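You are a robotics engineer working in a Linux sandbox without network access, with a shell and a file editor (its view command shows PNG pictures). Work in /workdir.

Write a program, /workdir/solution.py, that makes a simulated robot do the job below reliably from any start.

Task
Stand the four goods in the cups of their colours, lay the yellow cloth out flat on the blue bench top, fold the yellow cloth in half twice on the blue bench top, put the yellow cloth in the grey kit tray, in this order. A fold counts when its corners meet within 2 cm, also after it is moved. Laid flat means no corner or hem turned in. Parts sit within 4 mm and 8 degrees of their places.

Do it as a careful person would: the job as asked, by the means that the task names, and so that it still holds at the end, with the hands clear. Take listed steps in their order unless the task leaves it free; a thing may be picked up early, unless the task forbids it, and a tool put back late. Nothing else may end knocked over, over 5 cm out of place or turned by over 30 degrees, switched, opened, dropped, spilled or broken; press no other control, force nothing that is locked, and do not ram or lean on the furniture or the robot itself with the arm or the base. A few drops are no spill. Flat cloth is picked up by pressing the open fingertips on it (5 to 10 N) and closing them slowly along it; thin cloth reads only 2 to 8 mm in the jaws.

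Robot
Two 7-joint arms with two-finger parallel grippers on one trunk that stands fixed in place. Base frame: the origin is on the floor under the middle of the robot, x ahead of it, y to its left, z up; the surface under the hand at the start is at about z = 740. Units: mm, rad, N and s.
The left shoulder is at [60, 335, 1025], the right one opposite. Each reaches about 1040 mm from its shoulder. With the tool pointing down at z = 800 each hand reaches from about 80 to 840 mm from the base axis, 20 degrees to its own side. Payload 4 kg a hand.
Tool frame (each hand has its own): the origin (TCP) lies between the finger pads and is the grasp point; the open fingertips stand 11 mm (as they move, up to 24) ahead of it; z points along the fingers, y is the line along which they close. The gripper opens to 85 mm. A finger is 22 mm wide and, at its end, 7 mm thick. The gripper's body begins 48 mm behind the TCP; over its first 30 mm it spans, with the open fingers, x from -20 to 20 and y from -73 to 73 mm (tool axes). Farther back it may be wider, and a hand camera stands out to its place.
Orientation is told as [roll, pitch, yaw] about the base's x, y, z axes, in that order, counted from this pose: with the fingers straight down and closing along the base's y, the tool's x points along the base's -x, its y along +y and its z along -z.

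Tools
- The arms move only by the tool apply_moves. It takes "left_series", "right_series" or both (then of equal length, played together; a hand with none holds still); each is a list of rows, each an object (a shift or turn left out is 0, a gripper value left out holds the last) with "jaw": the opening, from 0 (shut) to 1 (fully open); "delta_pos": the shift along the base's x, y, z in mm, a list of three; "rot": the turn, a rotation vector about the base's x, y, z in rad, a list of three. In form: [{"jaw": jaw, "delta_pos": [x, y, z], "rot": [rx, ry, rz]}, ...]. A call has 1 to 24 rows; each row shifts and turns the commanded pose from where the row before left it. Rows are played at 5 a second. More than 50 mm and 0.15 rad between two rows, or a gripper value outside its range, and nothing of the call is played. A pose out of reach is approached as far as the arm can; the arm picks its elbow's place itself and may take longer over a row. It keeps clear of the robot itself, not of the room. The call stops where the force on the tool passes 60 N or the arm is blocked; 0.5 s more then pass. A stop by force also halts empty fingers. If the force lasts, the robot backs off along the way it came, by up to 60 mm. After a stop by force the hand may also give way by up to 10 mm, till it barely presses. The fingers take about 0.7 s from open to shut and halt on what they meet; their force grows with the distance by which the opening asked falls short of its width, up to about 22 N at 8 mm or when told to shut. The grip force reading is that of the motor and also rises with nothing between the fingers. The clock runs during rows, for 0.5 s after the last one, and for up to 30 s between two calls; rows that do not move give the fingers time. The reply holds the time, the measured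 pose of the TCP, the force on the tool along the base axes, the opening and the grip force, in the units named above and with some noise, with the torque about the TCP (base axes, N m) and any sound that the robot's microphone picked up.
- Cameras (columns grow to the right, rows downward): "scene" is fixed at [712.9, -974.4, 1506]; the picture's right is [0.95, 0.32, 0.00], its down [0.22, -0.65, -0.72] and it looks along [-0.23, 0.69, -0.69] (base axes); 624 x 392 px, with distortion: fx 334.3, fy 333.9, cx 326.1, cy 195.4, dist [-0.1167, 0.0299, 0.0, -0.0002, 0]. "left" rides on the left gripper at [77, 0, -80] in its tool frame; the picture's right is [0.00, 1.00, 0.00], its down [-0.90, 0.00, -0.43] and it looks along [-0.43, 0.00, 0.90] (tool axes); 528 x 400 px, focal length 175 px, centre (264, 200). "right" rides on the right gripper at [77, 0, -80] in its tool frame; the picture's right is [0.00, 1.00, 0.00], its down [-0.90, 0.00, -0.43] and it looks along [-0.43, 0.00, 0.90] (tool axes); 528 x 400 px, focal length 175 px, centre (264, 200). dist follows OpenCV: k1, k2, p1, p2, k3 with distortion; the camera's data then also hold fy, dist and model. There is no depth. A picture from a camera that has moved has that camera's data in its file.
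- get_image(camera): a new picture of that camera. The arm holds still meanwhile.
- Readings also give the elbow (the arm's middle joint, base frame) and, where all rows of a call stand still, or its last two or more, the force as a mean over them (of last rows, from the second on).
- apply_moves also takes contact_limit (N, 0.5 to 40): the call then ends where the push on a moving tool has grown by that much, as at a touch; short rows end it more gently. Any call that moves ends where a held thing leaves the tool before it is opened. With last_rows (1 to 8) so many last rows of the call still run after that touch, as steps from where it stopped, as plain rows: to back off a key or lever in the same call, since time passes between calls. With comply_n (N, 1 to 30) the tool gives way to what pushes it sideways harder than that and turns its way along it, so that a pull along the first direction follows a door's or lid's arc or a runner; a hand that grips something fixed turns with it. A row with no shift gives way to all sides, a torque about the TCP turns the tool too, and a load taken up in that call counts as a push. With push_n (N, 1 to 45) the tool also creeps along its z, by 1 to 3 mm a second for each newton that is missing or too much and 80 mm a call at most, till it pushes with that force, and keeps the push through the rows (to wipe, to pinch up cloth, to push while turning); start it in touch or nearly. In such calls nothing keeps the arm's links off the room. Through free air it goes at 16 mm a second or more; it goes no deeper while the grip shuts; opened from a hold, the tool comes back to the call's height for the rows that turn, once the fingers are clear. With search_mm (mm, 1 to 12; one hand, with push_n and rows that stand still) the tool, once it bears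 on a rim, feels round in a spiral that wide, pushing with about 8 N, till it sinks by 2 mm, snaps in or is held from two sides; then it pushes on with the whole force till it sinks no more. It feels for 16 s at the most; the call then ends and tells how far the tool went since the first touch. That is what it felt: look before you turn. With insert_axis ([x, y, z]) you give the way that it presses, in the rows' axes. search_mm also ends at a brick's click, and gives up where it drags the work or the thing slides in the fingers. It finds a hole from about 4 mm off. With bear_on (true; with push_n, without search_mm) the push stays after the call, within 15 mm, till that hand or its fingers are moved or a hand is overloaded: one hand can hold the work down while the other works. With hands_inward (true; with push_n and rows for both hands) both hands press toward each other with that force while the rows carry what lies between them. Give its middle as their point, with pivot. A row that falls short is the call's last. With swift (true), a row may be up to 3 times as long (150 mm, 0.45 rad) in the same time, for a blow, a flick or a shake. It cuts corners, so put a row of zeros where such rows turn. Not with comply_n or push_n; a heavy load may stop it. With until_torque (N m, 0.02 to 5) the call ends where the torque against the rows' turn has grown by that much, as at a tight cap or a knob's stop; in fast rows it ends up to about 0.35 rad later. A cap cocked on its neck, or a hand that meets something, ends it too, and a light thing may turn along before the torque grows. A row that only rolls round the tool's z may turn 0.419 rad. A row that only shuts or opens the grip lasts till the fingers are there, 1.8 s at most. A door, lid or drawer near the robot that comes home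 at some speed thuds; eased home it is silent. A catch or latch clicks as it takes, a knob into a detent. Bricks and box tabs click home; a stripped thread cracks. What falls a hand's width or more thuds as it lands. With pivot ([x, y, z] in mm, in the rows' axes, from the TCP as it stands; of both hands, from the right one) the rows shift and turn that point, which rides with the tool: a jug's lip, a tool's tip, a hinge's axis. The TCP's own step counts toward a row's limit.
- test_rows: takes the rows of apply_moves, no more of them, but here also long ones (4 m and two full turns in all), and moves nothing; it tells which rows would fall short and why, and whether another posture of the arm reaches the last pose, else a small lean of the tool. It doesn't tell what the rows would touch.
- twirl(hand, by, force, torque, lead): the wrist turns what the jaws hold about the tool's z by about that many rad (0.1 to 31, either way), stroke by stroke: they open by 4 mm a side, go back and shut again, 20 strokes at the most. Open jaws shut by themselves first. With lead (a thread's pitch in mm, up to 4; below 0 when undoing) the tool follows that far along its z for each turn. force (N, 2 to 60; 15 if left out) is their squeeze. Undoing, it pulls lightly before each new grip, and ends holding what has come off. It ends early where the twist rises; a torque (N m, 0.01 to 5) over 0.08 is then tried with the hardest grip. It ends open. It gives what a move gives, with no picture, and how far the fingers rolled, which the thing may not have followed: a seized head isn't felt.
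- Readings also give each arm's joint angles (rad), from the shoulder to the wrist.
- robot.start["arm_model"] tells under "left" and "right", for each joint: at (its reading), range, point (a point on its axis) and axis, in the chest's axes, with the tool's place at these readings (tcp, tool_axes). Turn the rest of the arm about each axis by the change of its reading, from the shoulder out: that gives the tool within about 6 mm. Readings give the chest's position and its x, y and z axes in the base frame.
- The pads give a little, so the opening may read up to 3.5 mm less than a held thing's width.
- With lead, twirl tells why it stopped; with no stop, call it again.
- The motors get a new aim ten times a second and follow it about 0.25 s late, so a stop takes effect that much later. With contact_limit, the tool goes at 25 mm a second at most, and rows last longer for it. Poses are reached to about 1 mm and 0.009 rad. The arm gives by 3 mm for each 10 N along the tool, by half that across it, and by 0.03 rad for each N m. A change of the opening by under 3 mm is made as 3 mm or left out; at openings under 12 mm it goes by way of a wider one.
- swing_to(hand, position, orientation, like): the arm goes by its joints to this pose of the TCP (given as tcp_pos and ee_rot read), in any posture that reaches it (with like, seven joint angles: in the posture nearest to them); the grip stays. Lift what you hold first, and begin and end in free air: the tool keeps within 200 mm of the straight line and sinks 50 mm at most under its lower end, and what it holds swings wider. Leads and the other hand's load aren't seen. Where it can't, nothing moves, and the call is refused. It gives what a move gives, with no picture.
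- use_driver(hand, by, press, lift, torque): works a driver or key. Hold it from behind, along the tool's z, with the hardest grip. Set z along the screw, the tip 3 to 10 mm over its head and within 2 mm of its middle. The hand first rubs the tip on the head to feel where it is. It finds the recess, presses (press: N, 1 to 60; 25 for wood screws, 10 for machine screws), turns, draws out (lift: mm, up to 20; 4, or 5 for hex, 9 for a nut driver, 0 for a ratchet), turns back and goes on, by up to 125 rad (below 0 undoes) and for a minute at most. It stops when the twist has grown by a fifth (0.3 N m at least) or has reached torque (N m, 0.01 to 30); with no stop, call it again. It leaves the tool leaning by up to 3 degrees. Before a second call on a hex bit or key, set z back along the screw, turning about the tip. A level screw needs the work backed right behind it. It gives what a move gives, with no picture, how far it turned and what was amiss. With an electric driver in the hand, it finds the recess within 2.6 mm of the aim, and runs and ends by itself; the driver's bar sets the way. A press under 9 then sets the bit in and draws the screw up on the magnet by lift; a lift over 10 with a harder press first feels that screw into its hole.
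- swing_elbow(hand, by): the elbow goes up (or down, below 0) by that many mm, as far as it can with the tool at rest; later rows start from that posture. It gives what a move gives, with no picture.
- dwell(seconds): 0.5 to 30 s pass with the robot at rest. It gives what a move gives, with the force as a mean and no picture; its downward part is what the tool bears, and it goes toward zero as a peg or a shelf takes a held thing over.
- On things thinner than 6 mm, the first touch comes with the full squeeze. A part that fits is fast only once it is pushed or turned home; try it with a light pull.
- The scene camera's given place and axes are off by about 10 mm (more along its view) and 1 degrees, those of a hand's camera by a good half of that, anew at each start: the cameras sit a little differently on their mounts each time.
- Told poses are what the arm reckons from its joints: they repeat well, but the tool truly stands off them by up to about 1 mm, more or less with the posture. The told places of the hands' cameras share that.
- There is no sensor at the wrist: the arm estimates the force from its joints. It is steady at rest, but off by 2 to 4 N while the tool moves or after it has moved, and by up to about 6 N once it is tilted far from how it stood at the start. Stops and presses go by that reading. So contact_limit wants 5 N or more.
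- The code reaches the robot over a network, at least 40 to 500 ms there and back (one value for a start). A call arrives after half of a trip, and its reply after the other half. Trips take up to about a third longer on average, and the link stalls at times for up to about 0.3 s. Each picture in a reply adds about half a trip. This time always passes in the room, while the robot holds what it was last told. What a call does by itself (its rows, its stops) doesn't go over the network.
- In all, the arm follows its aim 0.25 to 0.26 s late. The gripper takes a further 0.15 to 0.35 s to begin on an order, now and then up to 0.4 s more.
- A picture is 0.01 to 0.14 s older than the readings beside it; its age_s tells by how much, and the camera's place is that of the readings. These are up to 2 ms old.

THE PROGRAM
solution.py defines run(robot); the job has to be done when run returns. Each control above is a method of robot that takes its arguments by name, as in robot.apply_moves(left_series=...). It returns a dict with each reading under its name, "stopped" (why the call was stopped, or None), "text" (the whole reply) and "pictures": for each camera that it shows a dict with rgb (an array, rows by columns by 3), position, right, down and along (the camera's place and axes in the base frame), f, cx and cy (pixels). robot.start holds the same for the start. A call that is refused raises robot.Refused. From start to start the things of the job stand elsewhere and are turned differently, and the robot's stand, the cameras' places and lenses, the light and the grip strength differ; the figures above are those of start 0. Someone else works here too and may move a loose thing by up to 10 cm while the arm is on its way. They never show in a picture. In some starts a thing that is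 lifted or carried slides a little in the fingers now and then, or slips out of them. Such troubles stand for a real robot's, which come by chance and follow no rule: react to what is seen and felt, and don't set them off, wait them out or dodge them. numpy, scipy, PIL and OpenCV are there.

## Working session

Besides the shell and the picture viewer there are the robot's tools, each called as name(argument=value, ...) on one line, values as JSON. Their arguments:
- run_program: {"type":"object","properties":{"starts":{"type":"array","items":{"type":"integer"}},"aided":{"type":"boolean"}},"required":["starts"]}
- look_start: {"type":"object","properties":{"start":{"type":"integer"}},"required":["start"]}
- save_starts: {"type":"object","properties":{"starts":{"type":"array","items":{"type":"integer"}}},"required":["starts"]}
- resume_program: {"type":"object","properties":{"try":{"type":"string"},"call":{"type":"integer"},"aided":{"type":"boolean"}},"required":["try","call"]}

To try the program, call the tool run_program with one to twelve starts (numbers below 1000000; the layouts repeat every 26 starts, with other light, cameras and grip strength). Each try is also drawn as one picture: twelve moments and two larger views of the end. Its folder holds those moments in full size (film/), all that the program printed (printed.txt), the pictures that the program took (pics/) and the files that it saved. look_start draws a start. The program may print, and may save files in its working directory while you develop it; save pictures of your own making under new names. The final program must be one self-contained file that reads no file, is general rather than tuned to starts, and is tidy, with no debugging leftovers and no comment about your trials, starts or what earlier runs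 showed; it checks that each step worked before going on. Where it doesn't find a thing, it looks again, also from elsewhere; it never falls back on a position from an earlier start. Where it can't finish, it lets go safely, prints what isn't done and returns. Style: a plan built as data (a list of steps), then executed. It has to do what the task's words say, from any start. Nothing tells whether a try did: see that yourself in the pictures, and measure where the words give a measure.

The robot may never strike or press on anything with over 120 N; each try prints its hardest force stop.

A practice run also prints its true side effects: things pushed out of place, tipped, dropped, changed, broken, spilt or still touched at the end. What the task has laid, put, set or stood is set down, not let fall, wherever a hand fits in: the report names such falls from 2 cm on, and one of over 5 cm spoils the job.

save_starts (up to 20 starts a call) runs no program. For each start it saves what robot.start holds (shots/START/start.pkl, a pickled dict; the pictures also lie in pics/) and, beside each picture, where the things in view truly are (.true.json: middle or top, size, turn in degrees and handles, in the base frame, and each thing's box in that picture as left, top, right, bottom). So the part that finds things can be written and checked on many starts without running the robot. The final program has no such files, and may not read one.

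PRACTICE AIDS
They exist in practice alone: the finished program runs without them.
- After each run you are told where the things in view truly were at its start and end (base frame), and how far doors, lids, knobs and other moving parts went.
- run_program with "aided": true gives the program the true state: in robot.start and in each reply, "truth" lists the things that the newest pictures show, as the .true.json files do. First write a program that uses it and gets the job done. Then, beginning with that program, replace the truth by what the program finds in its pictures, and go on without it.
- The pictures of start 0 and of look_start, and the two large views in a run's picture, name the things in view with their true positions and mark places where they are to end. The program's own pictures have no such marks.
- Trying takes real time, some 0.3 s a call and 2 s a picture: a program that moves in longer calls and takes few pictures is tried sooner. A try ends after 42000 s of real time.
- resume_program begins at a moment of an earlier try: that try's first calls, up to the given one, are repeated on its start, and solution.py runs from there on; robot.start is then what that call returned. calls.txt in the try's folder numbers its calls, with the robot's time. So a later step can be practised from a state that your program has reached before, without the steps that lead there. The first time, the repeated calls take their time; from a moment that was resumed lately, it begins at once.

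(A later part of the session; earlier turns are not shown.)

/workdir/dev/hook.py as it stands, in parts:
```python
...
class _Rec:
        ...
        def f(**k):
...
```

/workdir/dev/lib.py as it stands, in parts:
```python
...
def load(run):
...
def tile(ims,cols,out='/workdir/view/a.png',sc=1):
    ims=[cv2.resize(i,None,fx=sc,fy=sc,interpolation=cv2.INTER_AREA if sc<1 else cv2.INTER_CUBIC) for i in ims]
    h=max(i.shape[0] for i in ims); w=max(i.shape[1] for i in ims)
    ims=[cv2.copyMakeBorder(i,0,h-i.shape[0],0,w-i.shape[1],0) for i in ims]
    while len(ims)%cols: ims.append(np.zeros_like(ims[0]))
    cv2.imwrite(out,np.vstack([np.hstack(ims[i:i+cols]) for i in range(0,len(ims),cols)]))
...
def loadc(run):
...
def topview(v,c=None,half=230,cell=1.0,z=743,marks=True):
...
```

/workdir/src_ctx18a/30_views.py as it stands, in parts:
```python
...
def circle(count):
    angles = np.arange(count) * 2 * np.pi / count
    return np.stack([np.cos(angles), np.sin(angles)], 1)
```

```bash
cd /workdir; for s in 117 118 119 120 121 122 123 124 125 126 127 140; do echo "== $s"; grep -E "size\?|^stowed|^folded" runs/079_start$s/dbg.txt | cut -c1-170 | head -30; done | grep -A1 -E "==|stowed" | grep -v "^--" | cut -c1-200; cat dev/show.py | head -30; cat dev/t_fv.py | head -40
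```

```text
== 117
    size? 0.51 [-1.16  0.56  6.53  7.32] [10.18  7.93  2.19  7.45] 6.87
== 118
    size? 0.48 [-14.3    0.65   2.44   6.35] [6.78 7.4  4.3  3.59] 8.10
== 119
    size? 0.48 [-10.56   2.24   4.65   5.16] [5.12 2.41 5.43 4.57] 8.47
== 120
    size? 0.51 [1.99 2.54 3.53 6.18] [8.32 0.77 1.12 1.6 ] 5.94
== 121
    size? 0.50 [1.05 2.28 0.07 5.12] [5.72 6.54 0.47 1.45] 5.11
== 122
    size? 0.50 [-1.9   0.84 -0.06  5.58] [4.59 5.78 0.29 6.44] 4.47
== 123
    size? 0.50 [-2.48  1.99  3.27  4.59] [6.59 3.87 0.52 0.55] 4.89
== 124
    size? 0.51 [0.77 2.35 3.05 5.21] [2.96 4.77 2.02 0.8 ] 3.03
== 125
    size? 0.51 [-2.84  1.91  4.04  7.03] [4.12 7.01 7.56 0.83] 5.36
== 126
    size? 0.50 [-0.88  1.73  2.63  5.12] [1.68 6.77 8.28 0.65] 5.38
== 127
    size? 0.48 [-11.71  -0.03   0.49   2.75] [5.52 2.   5.36 8.17] 7.53
== 140
    size? 0.51 [0.48 2.31 4.52 5.09] [5.96 6.05 1.25 0.22] 4.11
# usage: show.py run cols scale i1 i2 ...  (call numbers of get_image)
import sys; sys.path.insert(0,'/workdir/dev'); from lib import *
ims=[]
cols,sc=int(sys.argv[1]),float(sys.argv[2])
for a in sys.argv[3:]:
    if '_' in a: L,cams,V=load(a); run=a; continue
    for v in V:
        if v.i==int(a):
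            im=bgr(v); cv2.putText(im,f'{run} #{v.i} {v.hand}',(4,14),0,0.5,(255,255,255),1); ims.append(im)
tile(ims,cols,sc=sc)
import sys; sys.path.insert(0,'/workdir/dev'); import story; from lib import *
ims=[]
for a in sys.argv[1:]:
    run,c=a.split(':'); E=story.events(run); i=[e['v'].i for e in E].index(int(c))
    for e in E[i-1:i+1]:
        im=topview(e['v'],half=200); cv2.putText(im,f"{run[-3:]} #{e['v'].i} z{(e['c'][:,2]-740).astype(int)}",(4,14),0,0.45,(255,255,255),1); ims.append(im)
tile(ims,4,sc=0.95)
```

```bash
cd /workdir; cat dev/fs.py; ls runs/079_start123 | head; for s in 117 118 120 121 122 123 124 125 126 140; do echo "== $s"; grep -E -A1 "stowed" runs/079_start$s/dbg.txt | cut -c1-210 | grep -v "^--"; done; cat dev/lib.py
```

```text
# usage: fs.py NNN : the fold stages of each start, compactly
import sys,re,glob
for d in sorted(glob.glob(f'/workdir/runs/{sys.argv[1]}_start*')):
    s=''; t=0; n=0
    for l in open(d+'/dbg.txt'):
        m=re.match(r'(\d+) t(\d+)',l)
        if m: n,t=m[1],m[2]
        m=re.match(r'## (folded|turned|stowed) call (\d+) .*\]\] \[(.*?)\] open (\S+) top (\d+).* err (\d+)/(\d+)',l)
        if m:
            D=sorted(eval(m[3])); v='%d,%d'%tuple(D[:2]) if float(m[4])>0.38 else m[6]+'/'+m[7]
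            s+=f" {dict(folded='F',turned='t',stowed='S')[m[1]]}{m[2] if m[1]!='turned' else ''}[{v}]"
        m=re.match(r'## res taken .* jaws (\S+) (\S+)',l)
        if m: s+=' j%.1f'%float(m[1])
        if l.startswith('## Done: lay'): s+=f'\n    t{t} flat'
        if l.startswith('## Done: stand'): s+=f' goods t{t}'
        if l.startswith('## Done: check'): s+=f' END t{t}'
        if l.startswith('## Could not') or l.startswith('## goods failed'): s+=f" !{n}:"+l.split(': ',1)[-1].strip()[:38].replace('the ','')
        if 'Error' in l and 'dev time' not in l: s+=' '+l.strip()
    print(d.split('_start')[1],s)
calls.txt
dbg.txt
film
film.png
job.pkl
log.pkl
pics
printed.txt
solution.py
== 117
== 118
## stowed call 322 [[454, -360, 745], [532, -120, 741], [526, -109, 743], [451, -362, 748]] [252, 13, 264, 5, 261, 255] open 0.31 top 785.00 err 264/264
## Could not put the cloth in the tray: the cloth is not all in the tray.
## stowed call 687 [[499, -29, 743], [659, -174, 760], [467, -367, 769], [575, -113, 762]] [217, 272, 276, 115, 341, 104] open 0.40 top 793.00 err 341/340
## Could not put the cloth in the tray: the cloth is not all in the tray.
== 120
## stowed call 638 [[289, -357, 755], [298, -368, 745], [299, -364, 748], [291, -351, 745]] [17, 5, 16, 12, 14, 18] open 0.26 top 764.00 err 18/18
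    size? 0.26 [-3.05  2.68  8.14  9.45] [7.16 1.73 1.74 2.31] 6.82
== 121
== 122
## stowed call 371 [[292, -369, 745], [301, -348, 753], [300, -359, 750], [295, -366, 753]] [24, 11, 9, 9, 14, 19] open 0.27 top 770.00 err 24/23
    size? 0.26 [-1.11  5.01  9.28 14.4 ] [1.68 5.22 0.75 2.91] 16.00
== 123
## stowed call 303 [[504, -402, 745], [508, -416, 745], [503, -412, 749], [506, -403, 745]] [15, 8, 10, 2, 11, 13] open 0.19 top 772.00 err 15/15
    size? 0.19 [-58.71 -14.14  -6.19  34.73] [ 2.93 10.22  1.61 13.88] 10.93
== 124
## stowed call 478 [[396, -417, 756], [401, -399, 755], [398, -400, 757], [405, -408, 745]] [19, 4, 16, 17, 17, 14] open 0.27 top 763.00 err 19/19
    size? 0.27 [-0.21  6.85  9.07 10.49] [0.82 6.47 1.11 2.7 ] 5.25
== 125
## stowed call 363 [[513, -362, 754], [502, -349, 760], [496, -355, 752], [506, -353, 752]] [18, 12, 10, 12, 18, 10] open 0.19 top 777.00 err 18/18
    size? 0.19 [-73.68  -1.68   0.33  60.91] [ 4.55 12.45  5.72 33.8 ] 17.32
== 126
## stowed call 285 [[449, -306, 747], [460, -312, 753], [453, -312, 749], [454, -313, 757]] [14, 8, 8, 13, 7, 7] open 0.20 top 780.00 err 14/13
    size? 0.20 [-40.83  -3.53  -2.72  18.59] [ 8.73  9.75  1.28 17.03] 8.83
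== 140
## stowed call 485 [[443, 0, 747], [437, -5, 745], [242, -52, 771], [261, -69, 757]] [8, 202, 29, 195, 209, 188] open 0.30 top 800.00 err 209/208
## Could not put the cloth in the tray: the cloth is not all in the tray.
## stowed call 702 [[431, -3, 747], [432, -6, 749], [431, 5, 745], [433, 2, 754]] [4, 12, 10, 9, 8, 9] open 0.22 top 774.00 err 12/11
    size? 0.22 [-35.87  -0.17   7.82   8.81] [ 5.01 18.09  6.18  6.03] 10.77
import glob,pickle,sys,time,os
os.environ.setdefault('OMP_NUM_THREADS','1'); os.environ.setdefault('OPENBLAS_NUM_THREADS','1')
exec(compile('\n\n'.join(open(f).read() for f in sorted(glob.glob('/workdir/src/*.py'))),'sol','exec'))
def debug(*a):
    if os.environ.get("D"): print("   ",*a)
VAR=dict(slide=6.0, bitel=19.0, w=66.0, deep=26.0, slack=1.0, splay=0.45, flop=25.0, tray=0.6, tilt=0.4, pics=False)
def unevenness(o): return max((1-o.spread)/0.035,(CLOTH-o.sides.min())/12,o.corner_gaps.max()/10,o.raggedness/8)
np.set_printoptions(precision=2,suppress=True,linewidth=200)
def load(run):
    L=pickle.load(open(f'/workdir/runs/{run}/log.pkl','rb')); st=L[0][1]; cams={}; V=[]
    for h in HANDS:
        if os.path.exists(f'/workdir/runs/{run}/job.pkl'):
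            cams[h]=Camera.__new__(Camera); vars(cams[h]).update(pickle.load(open(f'/workdir/runs/{run}/job.pkl','rb'))['cams'][h])
        else: cams[h]=Camera(st['pictures'][h],np.array(st[h+'_tcp_pos'])); cams[h].balance(st['pictures'][h])
    last=None
    for i,e in enumerate(L):
        r=e[1]
        if 'left_tcp_pos' in r: last=r
        for h in HANDS:
            if h in r.get('pictures',{}) and last:
                v=View(h,cams[h],r['pictures'][h],last[h+'_tcp_pos']); v.i=i; v.state=last; v.truth=r.get('truth'); V.append(v)
    return L,cams,V
def thing(T,n,key='centre'):
    for t in T or []:
        if n in t['name'] and key in t: return t
def bgr(v): return np.clip(v.rgb[:,:,::-1]*255,0,255).astype('uint8').copy()
def tile(ims,cols,out='/workdir/view/a.png',sc=1):
    ims=[cv2.resize(i,None,fx=sc,fy=sc,interpolation=cv2.INTER_AREA if sc<1 else cv2.INTER_CUBIC) for i in ims]
    h=max(i.shape[0] for i in ims); w=max(i.shape[1] for i in ims)
    ims=[cv2.copyMakeBorder(i,0,h-i.shape[0],0,w-i.shape[1],0) for i in ims]
    while len(ims)%cols: ims.append(np.zeros_like(ims[0]))
    cv2.imwrite(out,np.vstack([np.hstack(ims[i:i+cols]) for i in range(0,len(ims),cols)]))
_cal={}
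def loadc(run):
    L,cams,V=load(run); f=f'/workdir/runs/{run}/fix.pkl'
    if os.path.exists(f'/workdir/runs/{run}/job.pkl'):
        j=pickle.load(open(f'/workdir/runs/{run}/job.pkl','rb')); return L,cams,V,Bench(*j['bench']),Tray(*j['tray'])
    if not os.path.exists(f):
        k=next((i for i in range(2,len(V)-7) if [v.hand for v in V[i:i+8]]==['left','right']*4),None)
        b,t,a=calibrate(V[k:k+8],cams); pickle.dump(({h:cams[h].fix for h in cams},tuple(b),tuple(t)),open(f,'wb'))
    fx,b,t=pickle.load(open(f,'rb'))
    for h in cams: cams[h].fix=fx[h]
    return L,cams,V,Bench(*b),Tray(*t)
def topview(v,c=None,half=230,cell=1.0,z=743,marks=True):
    t=thing(v.truth,'cloth')
    if c is None: c=np.array(t['centre'][:2])
    g=np.arange(half,-half,-cell); G=np.stack(np.meshgrid(g,g,indexing='ij'),-1)+c
    im=cv2.remap(bgr(v),v.project(at(G,z)).astype('float32'),None,cv2.INTER_CUBIC)
    if t and marks:
        for k,p in enumerate(t['own_corners']):
            q=v.on_level(v.project(np.array(p)),z); px=((c+half-q)/cell)[::-1].astype(int)
            cv2.circle(im,tuple(map(int,px)),4,(0,0,255) if p[2]<748 else (255,0,255),1); cv2.putText(im,str(k),(int(px[0])+5,int(px[1])-5),0,0.4,(0,0,0),1)
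    return im
def draw_outline(im,o,c,half=230,frame=True):
    px=lambda q:tuple(int(round(x)) for x in (c+half-q)[::-1])
    for p in o.points[::2]: cv2.circle(im,px(p),0,(0,0,0),-1)
    for k in o.corners: cv2.circle(im,px(o.points[k]),6,(255,255,255),1)
    if frame:
        for k in range(4): cv2.line(im,px(o.frame[k-1]),px(o.frame[k]),(0,255,0),1)
def draw_grips(im,grips,c,half=230):
    for h,g in grips.items():
        a=along(g.yaw); n=across(a)
        for s in (-1,1):
            q=np.array([g.xy+a*u+n*s*(g.opening/2+w) for u,w in ((-11,0),(11,0),(11,7),(-11,7))])
            cv2.polylines(im,[np.round((c+half-q)[:,::-1]).astype(np.int32)],True,(0,0,255) if h=='right' else (255,0,0),2)
```

```bash
cd /workdir; python3 dev/show.py 3 1 079_start123 303 079_start125 363 079_start126 285 079_start140 702 079_start120 638 079_start122 371; python3 - <<'E'
import json
d=json.load(open('/workdir/shots/0/'+[f for f in __import__('os').listdir('/workdir/shots/0') if f.endswith('.json')][0])) if False else None
E
grep -n "CLOTH_BAY\|TRAY_HALF\|CUP_ROW\|TRAY_RIM_Z\|TRAY_FLOOR_Z" src/40_scene.py | head
```

```text
3:TRAY_HALF = np.array([143.0, 108.0])     # along and across the tray
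4:TRAY_FLOOR_Z, TRAY_RIM_Z, CUP_RIM_Z = BENCH_Z + 4, BENCH_Z + 30, BENCH_Z + 24
5:CUP_ROW, CLOTH_BAY = 106.0, -36.0        # along the tray, from its middle
19:        over = np.abs(self.local(points)) - TRAY_HALF
23:        return self.point(CUP_ROW, CUPS[colour][0])
59:                middle = a - step * CUPS[first][0] - CUP_ROW * ahead
112:    pixels = view.project(at(offsets + tray[:2], TRAY_RIM_Z - 4)).astype(np.float32)
```

View /workdir/view/a.png

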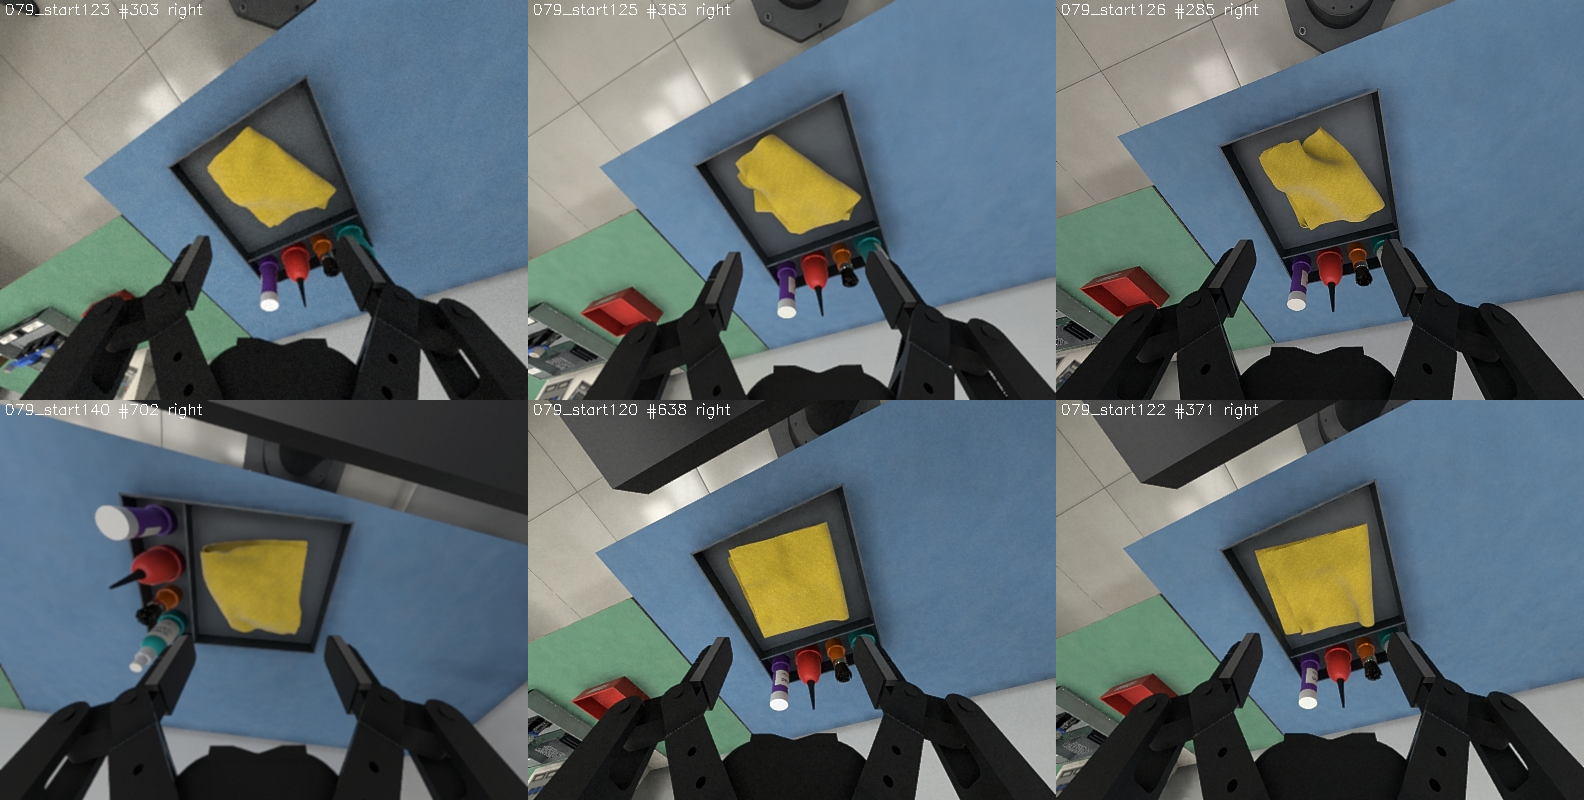

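```bash
cd /workdir; for s in 120 122 124 123 125 126 140; do echo "== $s"; python3 - <<E
import pickle
j=pickle.load(open('/workdir/runs/079_start$s/job.pkl','rb')); import numpy as np
print(np.round(j['bench'],0), np.round(j['tray'],2))
E
grep -B22 -E "## stowed" runs/079_start$s/dbg.txt | tail -23 | grep -E "stow comfort|## res" | cut -c1-230; done; grep -B24 -E "## stowed" runs/079_start123/dbg.txt | cut -c1-200
```

```text
== 120
[ 217.  795. -556.  543.] [ 415.04 -295.51    0.  ]
    stow comfort 13.85
## res taken call 626 rel [[-6, -15, 11], [3, -20, 13], [1, -21, 16], [-8, -21, 18]] jaws 4.50 85.10 tip [202. 219. 745.] F [-1.  1.  4.]
## res hanging call 629 rel [[4, -9, 17], [15, -6, 19], [14, -7, 21], [7, -11, 25]] jaws 3.80 85.10 tip [ 471. -192.  995.] F [ 0. -3. -0.]
## res down call 632 rel [[0, -12, 15], [11, -11, 19], [9, -13, 21], [1, -16, 23]] jaws 3.80 85.10 tip [ 296. -342.  755.] F [ 2. -3. -0.]
== 122
[ 216.  795. -556.  543.] [ 415.81 -295.34    0.  ]
    stow comfort 15.84
## res taken call 359 rel [[-2, -24, 17], [8, -22, 17], [0, -24, 18], [-1, -25, 18]] jaws 3.30 85.10 tip [201. 221. 745.] F [-1.  2.  4.]
## res hanging call 362 rel [[19, -1, 20], [14, -9, 24], [14, -6, 24], [14, -8, 24]] jaws 3.30 85.10 tip [ 471. -195.  996.] F [ 0. -1. -1.]
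## res down call 365 rel [[15, -8, 23], [8, -16, 24], [9, -13, 24], [9, -15, 24]] jaws 3.30 85.10 tip [ 299. -341.  755.] F [ 2. -0.  0.]
== 124
[ 315.  895. -606.  494.] [ 515.63 -345.66    0.  ]
    stow comfort 12.53
## res taken call 466 rel [[8, -12, 8], [3, -12, 10], [-7, -22, 17], [-2, -21, 18]] jaws 4.50 85.10 tip [299. 116. 743.] F [-1.  0.  3.]
## res hanging call 469 rel [[12, -1, 12], [7, -2, 14], [2, -11, 25], [6, -8, 25]] jaws 3.80 85.10 tip [ 574. -244.  997.] F [-1. -1. -0.]
## res down call 472 rel [[12, -4, 11], [7, -6, 13], [1, -17, 22], [5, -13, 22]] jaws 3.80 85.10 tip [ 399. -388.  755.] F [-0. -0. -1.]
== 123
[ 416.  995. -606.  494.] [ 614.86 -345.08   -0.  ]
    stow comfort 9.92
## res taken call 291 rel [[-2, -11, 8], [-1, -17, 11], [-6, -25, 18], [-7, -23, 19]] jaws 4.00 84.70 tip [400.  17. 745.] F [-1.  2.  5.]
## res hanging call 294 rel [[0, -6, 13], [2, -9, 20], [-1, -13, 28], [-3, -12, 28]] jaws 3.50 84.70 tip [ 669. -241.  996.] F [-0. -1. -1.]
## res down call 297 rel [[2, -8, 12], [5, -11, 17], [4, -18, 25], [2, -17, 25]] jaws 3.50 84.70 tip [ 498. -392.  755.] F [-1.  1.  2.]
== 125
[ 416.  994. -556.  544.] [ 614.89 -295.92    0.  ]
    stow comfort 8.28
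## res taken call 351 rel [[-3, -18, 13], [4, -21, 16], [7, -24, 17], [11, -21, 18]] jaws 4.10 85.30 tip [400.  16. 743.] F [ 2. -2.  4.]
## res hanging call 354 rel [[-1, -10, 20], [6, -9, 25], [11, -4, 27], [10, -9, 28]] jaws 3.60 85.30 tip [ 674. -191.  997.] F [ 2. -0.  1.]
## res down call 357 rel [[3, -13, 17], [10, -12, 21], [16, -8, 23], [15, -12, 23]] jaws 3.60 85.30 tip [ 493. -341.  756.] F [ 0. -1.  2.]
== 126
[ 365.  944. -504.  594.] [ 564.47 -244.01    0.  ]
    stow comfort 14.69
## res taken call 273 rel [[4, -22, 15], [-3, -22, 16], [10, -27, 20], [2, -25, 20]] jaws 3.30 85.10 tip [349.  17. 745.] F [-0.  2.  7.]
## res hanging call 276 rel [[10, -9, 24], [3, -12, 24], [8, -10, 29], [17, -8, 30]] jaws 3.30 85.10 tip [ 619. -143.  996.] F [-0. -0.  1.]
## res down call 279 rel [[11, -13, 22], [4, -15, 22], [9, -15, 26], [18, -12, 27]] jaws 3.30 85.10 tip [ 445. -291.  756.] F [-1.  0.  2.]
== 140
[ 215.  794. -556.  543.] [ 365.61 -108.43   -1.46]
    stow comfort 19.61
## res taken call 690 rel [[-1, -17, 13], [1, -20, 15], [-8, -22, 18], [-4, -20, 18]] jaws 3.70 85.10 tip [200. 218. 746.] F [-1. -1.  4.]
## res hanging call 693 rel [[-15, 2, 17], [-18, 3, 19], [-8, 9, 25], [-11, 10, 26]] jaws 3.70 85.10 tip [ 284. -179.  995.] F [ 0.  0. -1.]
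## res down call 696 rel [[-10, 8, 19], [-11, 10, 21], [0, 16, 23], [-2, 18, 25]] jaws 3.70 85.10 tip [432. -19. 755.] F [-1.  0. -1.]
285 t517.4 swing_elbow {'hand': 'right', 'by': 200.0} r[643, -348, 997] w84.7 F[0, 0, 1] e-379  right hand out of reach, approached as far as the arm can: row 1
286 t518.6 mv3  r[656, -341, 999] w84.7 F[-2, 1, 0] e-378 
287 get_image {'camera': 'right'}
    tray [ 614.86 -345.08   -0.  ] [ 614.86 -345.08   -0.  ]
    stow comfort 9.92
288 t522.7 mv16  r[523, -334, 942] w66.0 F[2, -1, 0] e-437 
289 t526.3 mv15  r[394, -32, 920] w66.0 F[0, -1, 1] e-338 
290 t531.7 mv24  r[400, -2, 759] w4.0 F[-1, 2, 6] e-312 
## res taken call 291 rel [[-2, -11, 8], [-1, -17, 11], [-6, -25, 18], [-7, -23, 19]] jaws 4.00 84.70 tip [400.  17. 745.] F [-1.  2.  5.]
291 get_image {'camera': 'right'}
292 t536.1 mv15  r[548, 9, 1023] w3.5 F[-1, 0, 1] e-225 
293 t539.8 mv15  r[672, -249, 1019] w3.5 F[0, -1, -2] e-334 
## res hanging call 294 rel [[0, -6, 13], [2, -9, 20], [-1, -13, 28], [-3, -12, 28]] jaws 3.50 84.70 tip [ 669. -241.  996.] F [-0. -1. -1.]
294 get_image {'camera': 'right'}
295 get_image {'camera': 'left'}
296 t544.3 mv18  r[505, -404, 775] w3.5 F[-1, 1, 2] e-462 
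## res down call 297 rel [[2, -8, 12], [5, -11, 17], [4, -18, 25], [2, -17, 25]] jaws 3.50 84.70 tip [ 498. -392.  755.] F [-1.  1.  2.]
297 get_image {'camera': 'right'}
298 t545.9 mv4  r[502, -398, 779] w17.6 F[1, -2, -1] e-457 
299 t547.3 mv4  r[512, -415, 807] w17.6 F[-1, 0, -1] e-463 
300 t548.4 mv2  r[519, -429, 870] w17.6 F[0, -1, -1] e-462 
301 t549.2 mv1  r[519, -429, 905] w17.6 F[0, -1, 0] e-453 
302 t553.7 mv19  r[557, -332, 929] w85.1 F[0, 0, -1] e-382 
303 get_image {'camera': 'right'}
## stowed call 303 [[504, -402, 745], [508, -416, 745], [503, -412, 749], [506, -403, 745]] [15, 8, 10, 2, 11, 13] open 0.19 top 772.00 err 15/15
```

```bash
cd /workdir; python3 dev/show.py 4 0.75 079_start123 294 297 079_start125 354 357 079_start126 276 279 079_start140 693 696 079_start120 629 632 079_start124 469 472
```

```text
(no output)
```

View /workdir/view/a.png

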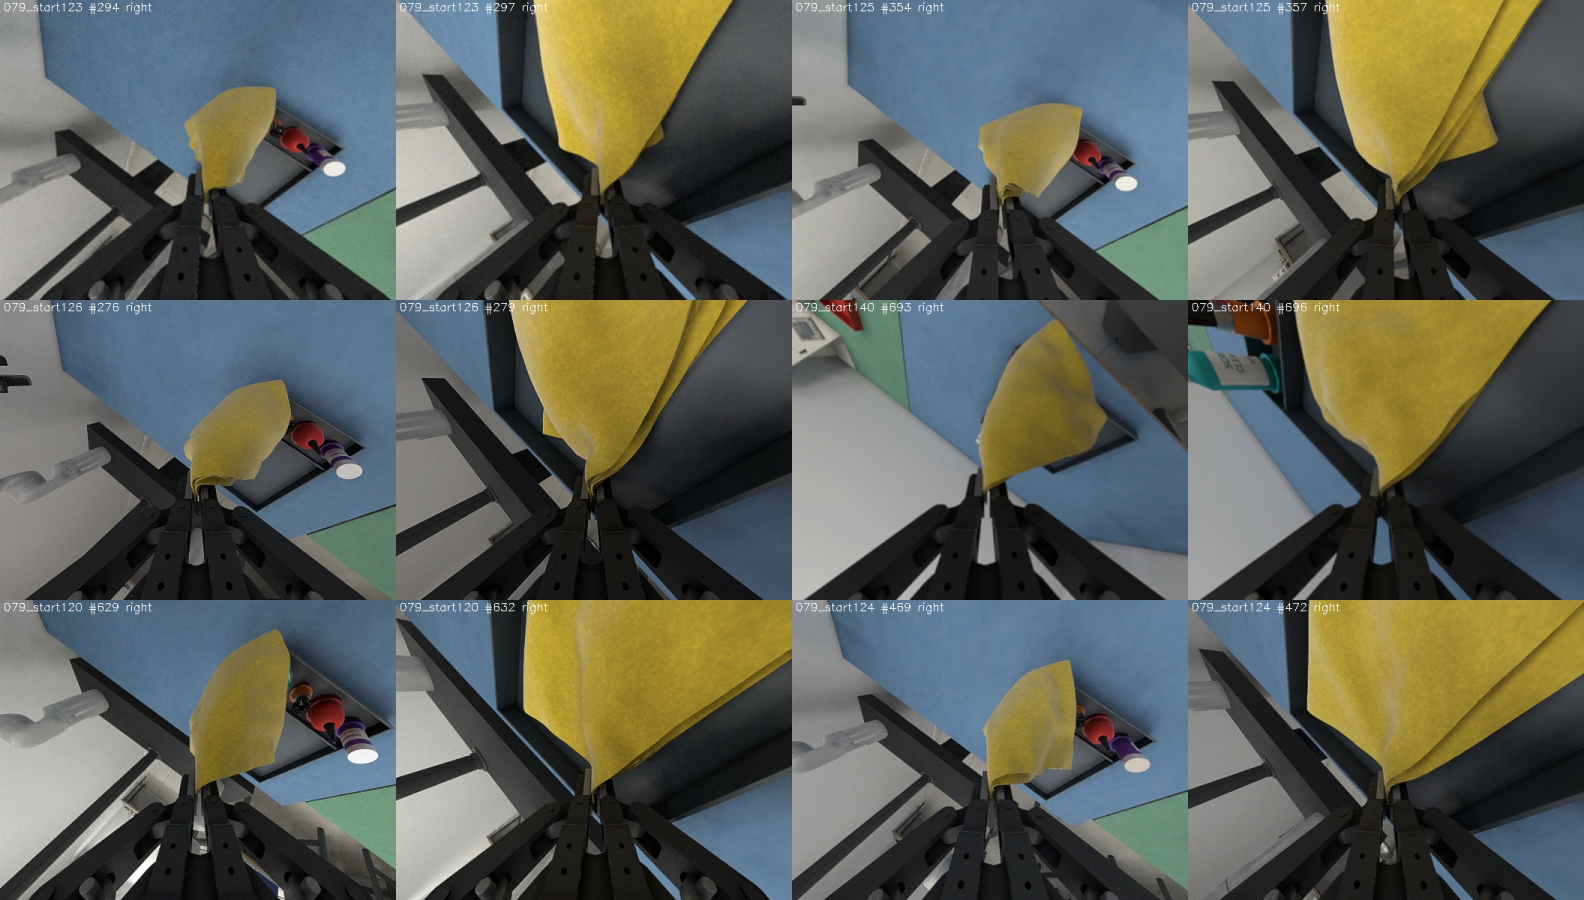

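```bash
cd /workdir; for s in 117 118 119 120 121 122 123 124 125 126 127 140; do echo "== $s $(grep -E 'pinched \[[^ ]*\] ' runs/079_start$s/dbg.txt | head -0)"; grep -B8 -E "res taken|missed the crease" runs/079_start$s/dbg.txt | grep -E "pinched|push_n" | cut -c1-150 | head -8; done; cat dev/t_tops.py
```

```text
== 117 
== 118 
260 t513.5 mv6 {'push_n': 7.0} l[388, 136, 766] w2.4 F[-1, 0, 5] e170 
    pinched [2.4] [742]
621 t1410.9 mv6 {'push_n': 7.0} l[388, 150, 767] w2.0 F[2, 1, 6] e169 
    pinched [2.0] [743]
== 119 
489 t1064.4 mv6 {'push_n': 7.0} l[341, 232, 766] w0.0 F[0, 1, 7] e242 
    pinched [0.0] [742]
497 t1080.2 mv6 {'push_n': 7.0} l[341, 231, 766] w0.0 F[-2, 0, 11] e240 
    pinched [0.0] [742]
505 t1096.0 mv6 {'push_n': 7.0} l[340, 230, 766] w0.0 F[0, 0, 8] e239 
    pinched [0.0] [742]
513 t1112.3 mv6 {'push_n': 7.0} l[341, 230, 766] w0.0 F[0, 1, 6] e243 
    pinched [0.0] [742]
== 120 
303 t584.2 mv6 {'push_n': 7.0} l[247, 332, 771] w1.6 F[0, 1, 7] e267 
    pinched [1.6] [748]
576 t1175.6 mv6 {'push_n': 7.0} l[240, 333, 771] w1.6 F[3, -3, 8] e300 
    pinched [1.6] [748]
== 121 
292 t603.9 mv6 {'push_n': 7.0} l[345, 230, 769] w1.6 F[-1, 0, 3] e247 
    pinched [1.6] [745]
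466 t1030.8 mv6 {'push_n': 7.0} l[338, 234, 768] w2.6 F[-1, 1, 7] e237 
    pinched [2.6] [743]
== 122 
305 t623.8 mv6 {'push_n': 7.0} l[250, 328, 771] w2.3 F[1, 4, 10] e286 
    pinched [2.3] [748]
== 123 
234 t425.1 mv6 {'push_n': 7.0} l[441, 130, 766] w2.0 F[2, 3, 6] e159 
    pinched [2.0] [742]
== 124 
259 t499.5 mv6 {'push_n': 7.0} l[344, 232, 770] w2.6 F[2, 4, 8] e242 
    pinched [2.6] [746]
408 t883.8 mv6 {'push_n': 7.0} l[344, 230, 766] w2.6 F[0, 0, 10] e247 
    pinched [2.6] [742]
== 125 
297 t599.7 mv6 {'push_n': 7.0} l[439, 152, 766] w2.4 F[-3, 3, 8] e204 
    pinched [2.4] [742]
694 t1500.9 mv6 {'push_n': 7.0} l[440, 153, 766] w2.4 F[1, 5, 8] e227 
    pinched [2.4] [742]
== 126 
216 t435.8 mv6 {'push_n': 7.0} l[387, 201, 766] w1.9 F[-1, 2, 8] e217 
    pinched [1.9] [742]
== 127 
423 t888.9 mv6 {'push_n': 7.0} l[246, 328, 768] w0.0 F[0, 0, 9] e299 
    pinched [0.0] [745]
435 t904.7 mv6 {'push_n': 7.0} l[243, 327, 768] w0.0 F[0, -1, 6] e300 
    pinched [0.0] [745]
467 t955.9 mv6 {'push_n': 7.0} l[240, 332, 768] w0.0 F[0, 0, 4] e289 
    pinched [0.0] [746]
479 t971.4 mv6 {'push_n': 7.0} l[241, 336, 768] w0.0 F[1, 2, 9] e287 
    pinched [0.0] [745]
== 140 
412 t831.3 mv6 {'push_n': 7.0} l[245, 352, 771] w1.6 F[1, 5, 10] e294 
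    pinched [1.6] [748]
634 t1384.0 mv6 {'push_n': 7.0} l[244, 349, 768] w2.1 F[2, 4, 11] e291 
    pinched [2.1] [745]
# usage: t_tops.py RUN cols scale idx... : top views of story events
import sys; sys.path.insert(0,'/workdir/dev'); import story; from lib import *
ims=[]
for a in sys.argv[3:]:
    if '_' in a: E=story.events(a); run=a; continue
    for i in (range(*map(int,a.split(':'))) if ':' in a else [int(a)]):
        e=E[i]; im=topview(e['v'],half=210); cv2.putText(im,f"{run[-3:]} {i} #{e['v'].i} {e['kind'][:14]} {e['o'].spread:.2f} {e['o'].sides.round().astype(int)}",(4,14),0,0.45,(255,255,255),1); ims.append(im)
tile(ims,int(sys.argv[1]),sc=float(sys.argv[2]))
```

```bash
cd /workdir; cat > dev/t_g.py <<'E'
# usage: t_g.py half scale RUN:call ... : top view of the last picture before a call, with the left fingers at that call
import sys; sys.path.insert(0,'/workdir/dev'); from lib import *
ims=[]; half=int(sys.argv[1]); cache={}
for a in sys.argv[3:]:
    run,c=a.split(':'); c=int(c)
    if run not in cache: cache[run]=loadc(run)
    L,cams,V,b,t=cache[run]
    v=[v for v in V if v.i<=c and v.hand=='left' and v.tcp[2]>950][-1]
    r=L[c][1] if 'left_tcp_pos' in L[c][1] else L[c-1][1]
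    tip=np.array(r['left_tcp_pos'][:2]); cell=0.5 if half<120 else 1.0
    cen=tip+[half*0.5,-half*0.4]
    im=topview(v,cen,half,cell)
    px=lambda q:tuple(int(round(x)) for x in ((cen+half-q)/cell)[::-1])
    cv2.circle(im,px(tip),3,(255,0,0),-1)
    cv2.putText(im,f"{run[-3:]} #{v.i} w{r['left_gripper_width']}",(4,14),0,0.45,(255,255,255),1); ims.append(im)
tile(ims,4,sc=float(sys.argv[2]))
E
python3 dev/t_g.py 100 1 079_start119:490 079_start119:530 079_start127:424 079_start127:504 079_start120:304 079_start121:293 079_start124:260 079_start125:298; grep -E "^(48[0-9]|49[0-2]) " runs/079_start119/dbg.txt | cut -c1-160
```

```text
480 t1045.3 mv15  l[446, 145, 906] w76.6 F[-1, -2, 1] e274 r[460, -449, 950] w84.8 F[0, 0, -1] e-402 
481 t1047.6 mv6  l[446, 144, 762] w76.6 F[0, -1, 0] e235 
482 t1049.7 mv6 {'push_n': 6.0} l[446, 144, 756] w76.9 F[-2, 0, 6] e233 
483 t1051.5 mv4 {'push_n': 6.0} l[421, 147, 756] w77.2 F[2, -2, 5] e231 
484 t1052.9 mv2  l[418, 148, 814] w76.6 F[0, -2, 0] e254 
485 t1057.1 mv16  l[423, 138, 1080] w85.1 F[-1, 0, 1] e280 r[460, -450, 950] w84.8 F[0, 0, 0] e-403 
486 get_image {'camera': 'left'}
487 t1060.1 mv7  l[344, 247, 914] w32.3 F[0, -1, 0] e296 r[460, -450, 950] w84.8 F[0, 0, 0] e-400 
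488 t1062.3 mv6  l[345, 248, 769] w32.3 F[0, -2, 1] e253 
489 t1064.4 mv6 {'push_n': 7.0} l[341, 232, 766] w0.0 F[0, 1, 7] e242 
490 t1066.2 mv4  l[344, 247, 764] w50.5 F[-2, -1, 1] e253 
491 t1067.9 mv4  l[346, 252, 836] w50.5 F[-1, 0, 1] e274 
492 t1070.2 mv4  l[346, 252, 898] w45.5 F[1, -1, 1] e293 r[460, -450, 950] w44.9 F[0, 0, 0] e-401 
```

View /workdir/view/a.png

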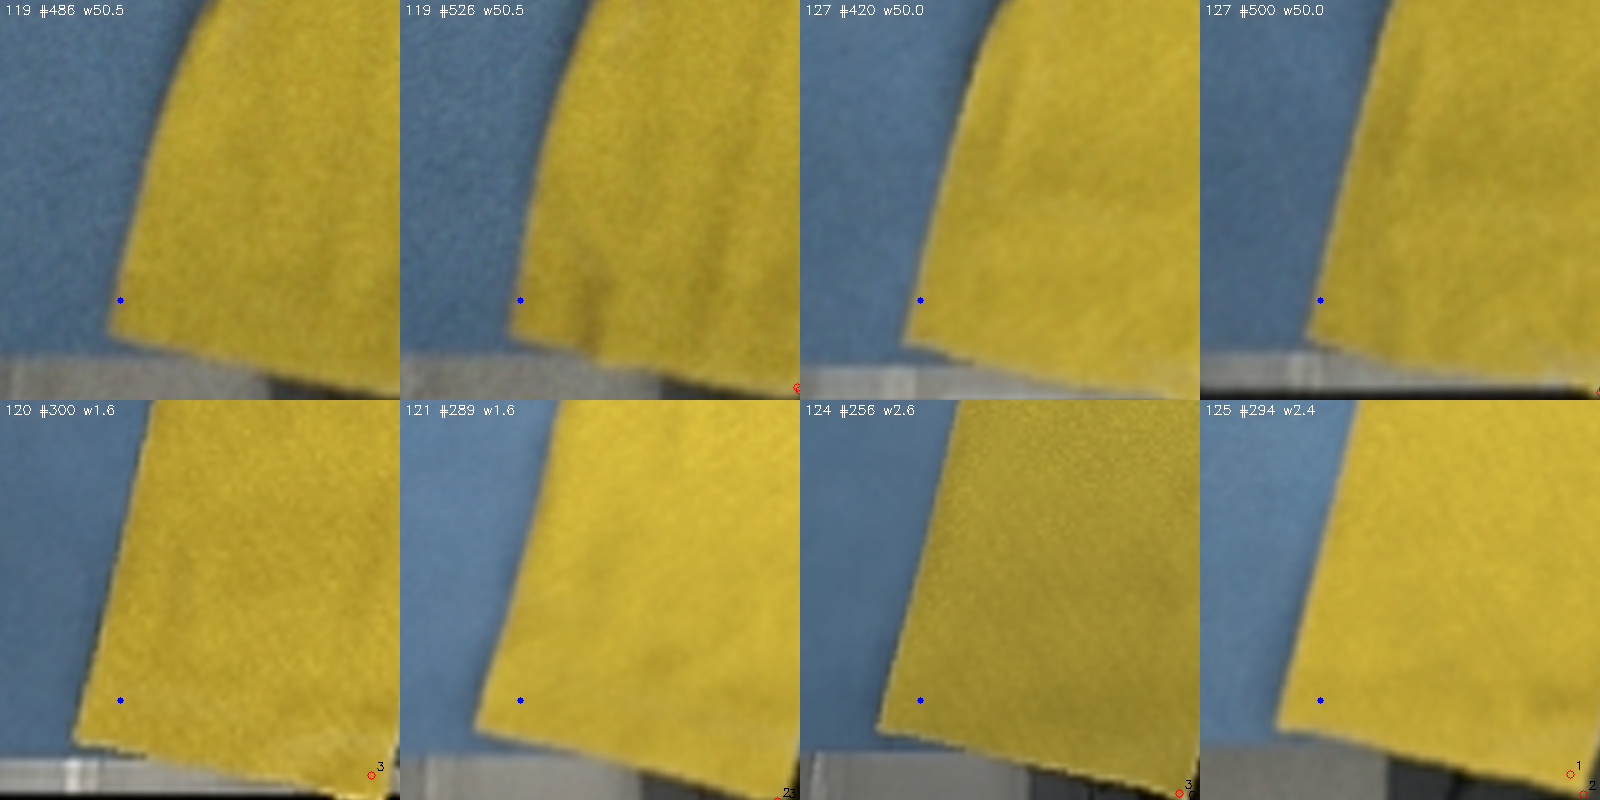

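```bash
cd /workdir; for s in 117 118 119 120 121 122 123 124 125 126 127 140; do echo "== $s $(grep -c 'left the tool\|held thing' runs/079_start$s/dbg.txt) $(grep 'left the tool\|held thing' runs/079_start$s/dbg.txt | grep -v '##' | cut -d' ' -f1 | tr '\n' ' ') goods end $(grep -B1 'Done: stand' runs/079_start$s/dbg.txt | head -1 | cut -d' ' -f1)"; done; grep -E -A9 "^303 " runs/079_start120/dbg.txt | cut -c1-260;  grep -E -A9 "^292 " runs/079_start121/dbg.txt | cut -c1-260; grep -E -A12 "^259 " runs/079_start124/dbg.txt | cut -c1-260; echo; grep -E -A14 "^297 " runs/079_start125/dbg.txt | cut -c1-260
```

```text
== 117 1 259  goods end 
== 118 0  goods end 
== 119 0  goods end 
== 120 8 285 295 308 539 549 559 616  goods end 
== 121 3 298 451  goods end 
== 122 3 283 295 347  goods end 
== 123 0  goods end 
== 124 6 244 269 392 402 441  goods end 
== 125 8 273 283 291 325 335 671 688 719  goods end 
== 126 3 248 483  goods end 
== 127 0  goods end 
== 140 2 393 612  goods end 
303 t584.2 mv6 {'push_n': 7.0} l[247, 332, 771] w1.6 F[0, 1, 7] e267 
    pinched [1.6] [748]
304 t588.3 mv13  r[457, -194, 919] w66.6 F[1, 0, 0] e-410 
305 t592.5 mv13  r[196, 170, 918] w66.6 F[0, 0, 0] e-177 
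306 t598.1 mv24  r[202, 201, 760] w2.9 F[-1, 1, 4] e-16 
## res taken call 307 rel [[300, -86, -4], [294, -82, -2], [12, -14, 11], [7, -25, 20]] jaws 2.90 1.60 tip [201. 220. 745.] F [-1.  1.  4.]
307 get_image {'camera': 'right'}
308 t602.2 mv15  l[377, 306, 876] w0.0 F[-1, 0, 1] e331 r[347, 172, 867] w2.6 F[-1, -2, -2] e-197 stopped in row 15 (left hand): the held thing left the tool; the commanded pose is now the measured one
## Could not fold the cloth in half again: stopped in row 15 (left hand): the held thing left the tool; the commanded pose is now the measured one.
309 t604.1 mv3  l[377, 306, 902] w45.1 F[0, -2, -1] e329 
292 t603.9 mv6 {'push_n': 7.0} l[345, 230, 769] w1.6 F[-1, 0, 3] e247 
    pinched [1.6] [745]
293 t609.2 mv22  r[292, 66, 919] w65.9 F[0, -1, 1] e-293 
294 t614.8 mv24  r[300, 96, 757] w2.9 F[0, 2, 4] e-153 
## res taken call 295 rel [[298, -80, 0], [297, -84, 2], [-2, -20, 16], [3, -22, 19]] jaws 2.90 1.90 tip [300. 115. 741.] F [0. 2. 3.]
295 get_image {'camera': 'right'}
296 t618.0 mv9  l[404, 219, 845] w1.6 F[-1, 1, -1] e312 r[365, 86, 835] w2.6 F[2, -1, 1] e-272 
297 t619.6 swing_elbow {'hand': 'right', 'by': 200.0} r[365, 85, 835] w2.6 F[0, 0, 1] e-224  right hand out of reach, approached as far as the arm can: row 1
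298 t622.0 mv7  l[480, 204, 878] w0.0 F[-1, 0, -2] e304 r[446, 69, 870] w2.6 F[0, 0, 2] e-312 stopped in row 7 (left hand): the held thing left the tool; the commanded pose is now the measured one
## Could not fold the cloth in half again: stopped in row 7 (left hand): the held thing left the tool; the commanded pose is now the measured one.
259 t499.5 mv6 {'push_n': 7.0} l[344, 232, 770] w2.6 F[2, 4, 8] e242 
    pinched [2.6] [746]
260 t504.4 mv20  r[376, 68, 918] w66.6 F[-1, 0, 1] e-343 
261 t505.9 swing_elbow {'hand': 'right', 'by': 200.0} r[377, 68, 919] w66.6 F[-1, 0, 0] e-305  right hand out of reach, approached as far as the arm can: row 1
262 t507.3 mv2  r[291, 68, 919] w66.6 F[0, -1, 0] e-276 
263 t513.0 mv24  r[300, 96, 757] w2.6 F[-3, -1, 0] e-135 
## res taken call 264 rel [[300, -85, -1], [296, -83, 11], [-1, -16, 12], [0, -20, 17]] jaws 2.60 2.60 tip [300. 116. 742.] F [-3. -0.  1.]
264 get_image {'camera': 'right'}
265 t516.7 mv12  l[432, 214, 862] w1.6 F[0, 0, -2] e319 r[397, 81, 857] w2.6 F[-1, -1, -1] e-295 
266 t518.3 swing_elbow {'hand': 'right', 'by': 200.0} r[397, 81, 857] w2.6 F[-1, 0, 0] e-250  right hand out of reach, approached as far as the arm can: row 1
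267 t521.1 mv6  l[502, 199, 869] w1.6 F[0, -2, -1] e288 r[472, 65, 863] w2.6 F[-2, -1, 1] e-310 
268 t522.7 swing_elbow {'hand': 'right', 'by': 200.0} r[472, 65, 863] w2.6 F[-2, 0, 0] e-258  right hand out of reach, approached as far as the arm can: row 1
269 t525.7 mv13  l[606, 179, 787] w0.0 F[0, 0, 0] e239 r[579, 37, 781] w2.6 F[-1, 0, -1] e-306 stopped in row 11 (left hand): the held thing left the tool; the commanded pose is now the measured one

297 t599.7 mv6 {'push_n': 7.0} l[439, 152, 766] w2.4 F[-3, 3, 8] e204 
    pinched [2.4] [742]
298 t603.7 mv17  r[419, -11, 919] w66.4 F[1, -4, 0] e-392 
299 t605.4 swing_elbow {'hand': 'right', 'by': 200.0} r[420, -11, 919] w66.4 F[0, -3, 1] e-339  right hand out of reach, approached as far as the arm can: row 1
300 t606.2 mv1  r[394, -11, 919] w66.4 F[2, -2, 1] e-342 
301 t611.6 mv24  r[400, 19, 757] w2.8 F[0, 1, 2] e-310 
## res taken call 302 rel [[301, -87, -1], [293, -88, -1], [2, -7, 4], [-4, -21, 17]] jaws 2.80 2.40 tip [400.  38. 742.] F [0. 1. 2.]
302 get_image {'camera': 'right'}
303 t614.0 mv8  l[490, 141, 834] w2.4 F[-2, 1, -1] e257 r[455, 10, 827] w2.4 F[0, -2, 0] e-358 
304 t615.3 swing_elbow {'hand': 'right', 'by': 200.0} r[454, 10, 827] w2.4 F[0, -4, -1] e-305  right hand out of reach, approached as far as the arm can: row 1
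305 t620.5 mv23  l[714, 93, 774] w2.4 F[-3, -1, -1] e228 r[690, -46, 768] w2.4 F[0, 1, 2] e-315 
## res down call 306 rel [[1, -21, -12], [-5, -24, -12], [-1, -6, 4], [-10, -20, 16]] jaws 2.40 2.40 tip [699. -29. 753.] F [-0.  1.  2.]
306 get_image {'camera': 'left'}
307 t622.0 mv4  l[718, 110, 772] w36.4 F[-2, 2, -1] e238 
308 t623.2 mv3  l[723, 135, 771] w36.4 F[-1, 2, -1] e253 
```

```bash
cd /workdir; for s in 118 140 124 122 123 125 126 120; do echo "== $s $(python3 -c "
import pickle;print(round(pickle.load(open('/workdir/runs/079_start$s/job.pkl','rb'))['bench'][0]))")"; grep -E -B12 "stow comfort" runs/079_start$s/dbg.txt | grep -E "## turned|present" | cut -c1-110;  grep -E -A8 "stow comfort" runs/079_start$s/dbg.txt | grep "res taken" | cut -c1-150; done
```

```text
== 118 365
    present 0.02 [ 2.   -0.37] 15.00
## turned call 664 [[356, -5, 738], [367, 12, 761], [341, 0, 754], [354, 2, 746]] [31, 29, 15, 11, 22, 22] ope
    present -0.00 [-1.31 -0.89] 15.00
## res taken call 310 rel [[7, -21, 16], [12, -24, 18], [1, -23, 19], [14, -27, 21]] jaws 2.80 85.20 tip [349.  16. 742.] F [-0.  0.  2.]
## res taken call 675 rel [[12, -24, 12], [11, -18, 15], [14, -6, 20], [0, -25, 20]] jaws 1.60 85.20 tip [350.  18. 743.] F [-2.  2.  5.]
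== 140 215
## turned call 466 [[196, 200, 755], [194, 205, 748], [196, 198, 743], [200, 198, 734]] [9, 9, 10, 21, 12, 17]
    present 0.01 [ 0.25 -1.19] 11.00
## turned call 683 [[195, 198, 738], [194, 203, 739], [187, 200, 738], [191, 201, 746]] [5, 8, 9, 9, 8, 8] ope
    present 0.01 [ 2.45 -0.21] 11.00
## res taken call 473 rel [[5, -20, 17], [10, -21, 17], [10, -23, 18], [7, -24, 21]] jaws 2.80 85.10 tip [199. 218. 742.] F [ 1. -2.  1.]
## res taken call 690 rel [[-1, -17, 13], [1, -20, 15], [-8, -22, 18], [-4, -20, 18]] jaws 3.70 85.10 tip [200. 218. 746.] F [-1. -1.  4.]
== 124 315
    present 0.00 [0.5  1.75] 13.00
## res taken call 466 rel [[8, -12, 8], [3, -12, 10], [-7, -22, 17], [-2, -21, 18]] jaws 4.50 85.10 tip [299. 116. 743.] F [-1.  0.  3.]
== 122 216
## turned call 352 [[193, 198, 730], [199, 205, 749], [191, 204, 741], [192, 200, 741]] [21, 11, 4, 11, 13, 12
    present 0.02 [ 0.12 -2.85] 11.00
## res taken call 359 rel [[-2, -24, 17], [8, -22, 17], [0, -24, 18], [-1, -25, 18]] jaws 3.30 85.10 tip [201. 221. 745.] F [-1.  2.  4.]
== 123 416
## res taken call 291 rel [[-2, -11, 8], [-1, -17, 11], [-6, -25, 18], [-7, -23, 19]] jaws 4.00 84.70 tip [400.  17. 745.] F [-1.  2.  5.]
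== 125 416
    present 0.03 [0.8  0.42] 15.00
## turned call 729 [[395, -5, 750], [394, 8, 753], [396, -1, 749], [397, 0, 738]] [13, 10, 11, 13, 4, 17] open
    present 0.00 [1.04 1.77] 15.00
## res taken call 351 rel [[-3, -18, 13], [4, -21, 16], [7, -24, 17], [11, -21, 18]] jaws 4.10 85.30 tip [400.  16. 743.] F [ 2. -2.  4.]
## res taken call 740 rel [[-2, -13, 10], [1, -17, 10], [0, -20, 14], [3, -25, 20]] jaws 4.10 85.30 tip [400.  15. 744.] F [-0. -2.  5.]
== 126 365
    present 0.01 [-2.75  2.98] 15.00
## res taken call 273 rel [[4, -22, 15], [-3, -22, 16], [10, -27, 20], [2, -25, 20]] jaws 3.30 85.10 tip [349.  17. 745.] F [-0.  2.  7.]
== 120 217
## turned call 619 [[191, 200, 745], [204, 198, 732], [200, 200, 737], [198, 213, 738]] [18, 7, 13, 16, 12, 17
    present 0.02 [ 1.08 -0.97] 11.00
## res taken call 626 rel [[-6, -15, 11], [3, -20, 13], [1, -21, 16], [-8, -21, 18]] jaws 4.50 85.10 tip [202. 219. 745.] F [-1.  1.  4.]
```

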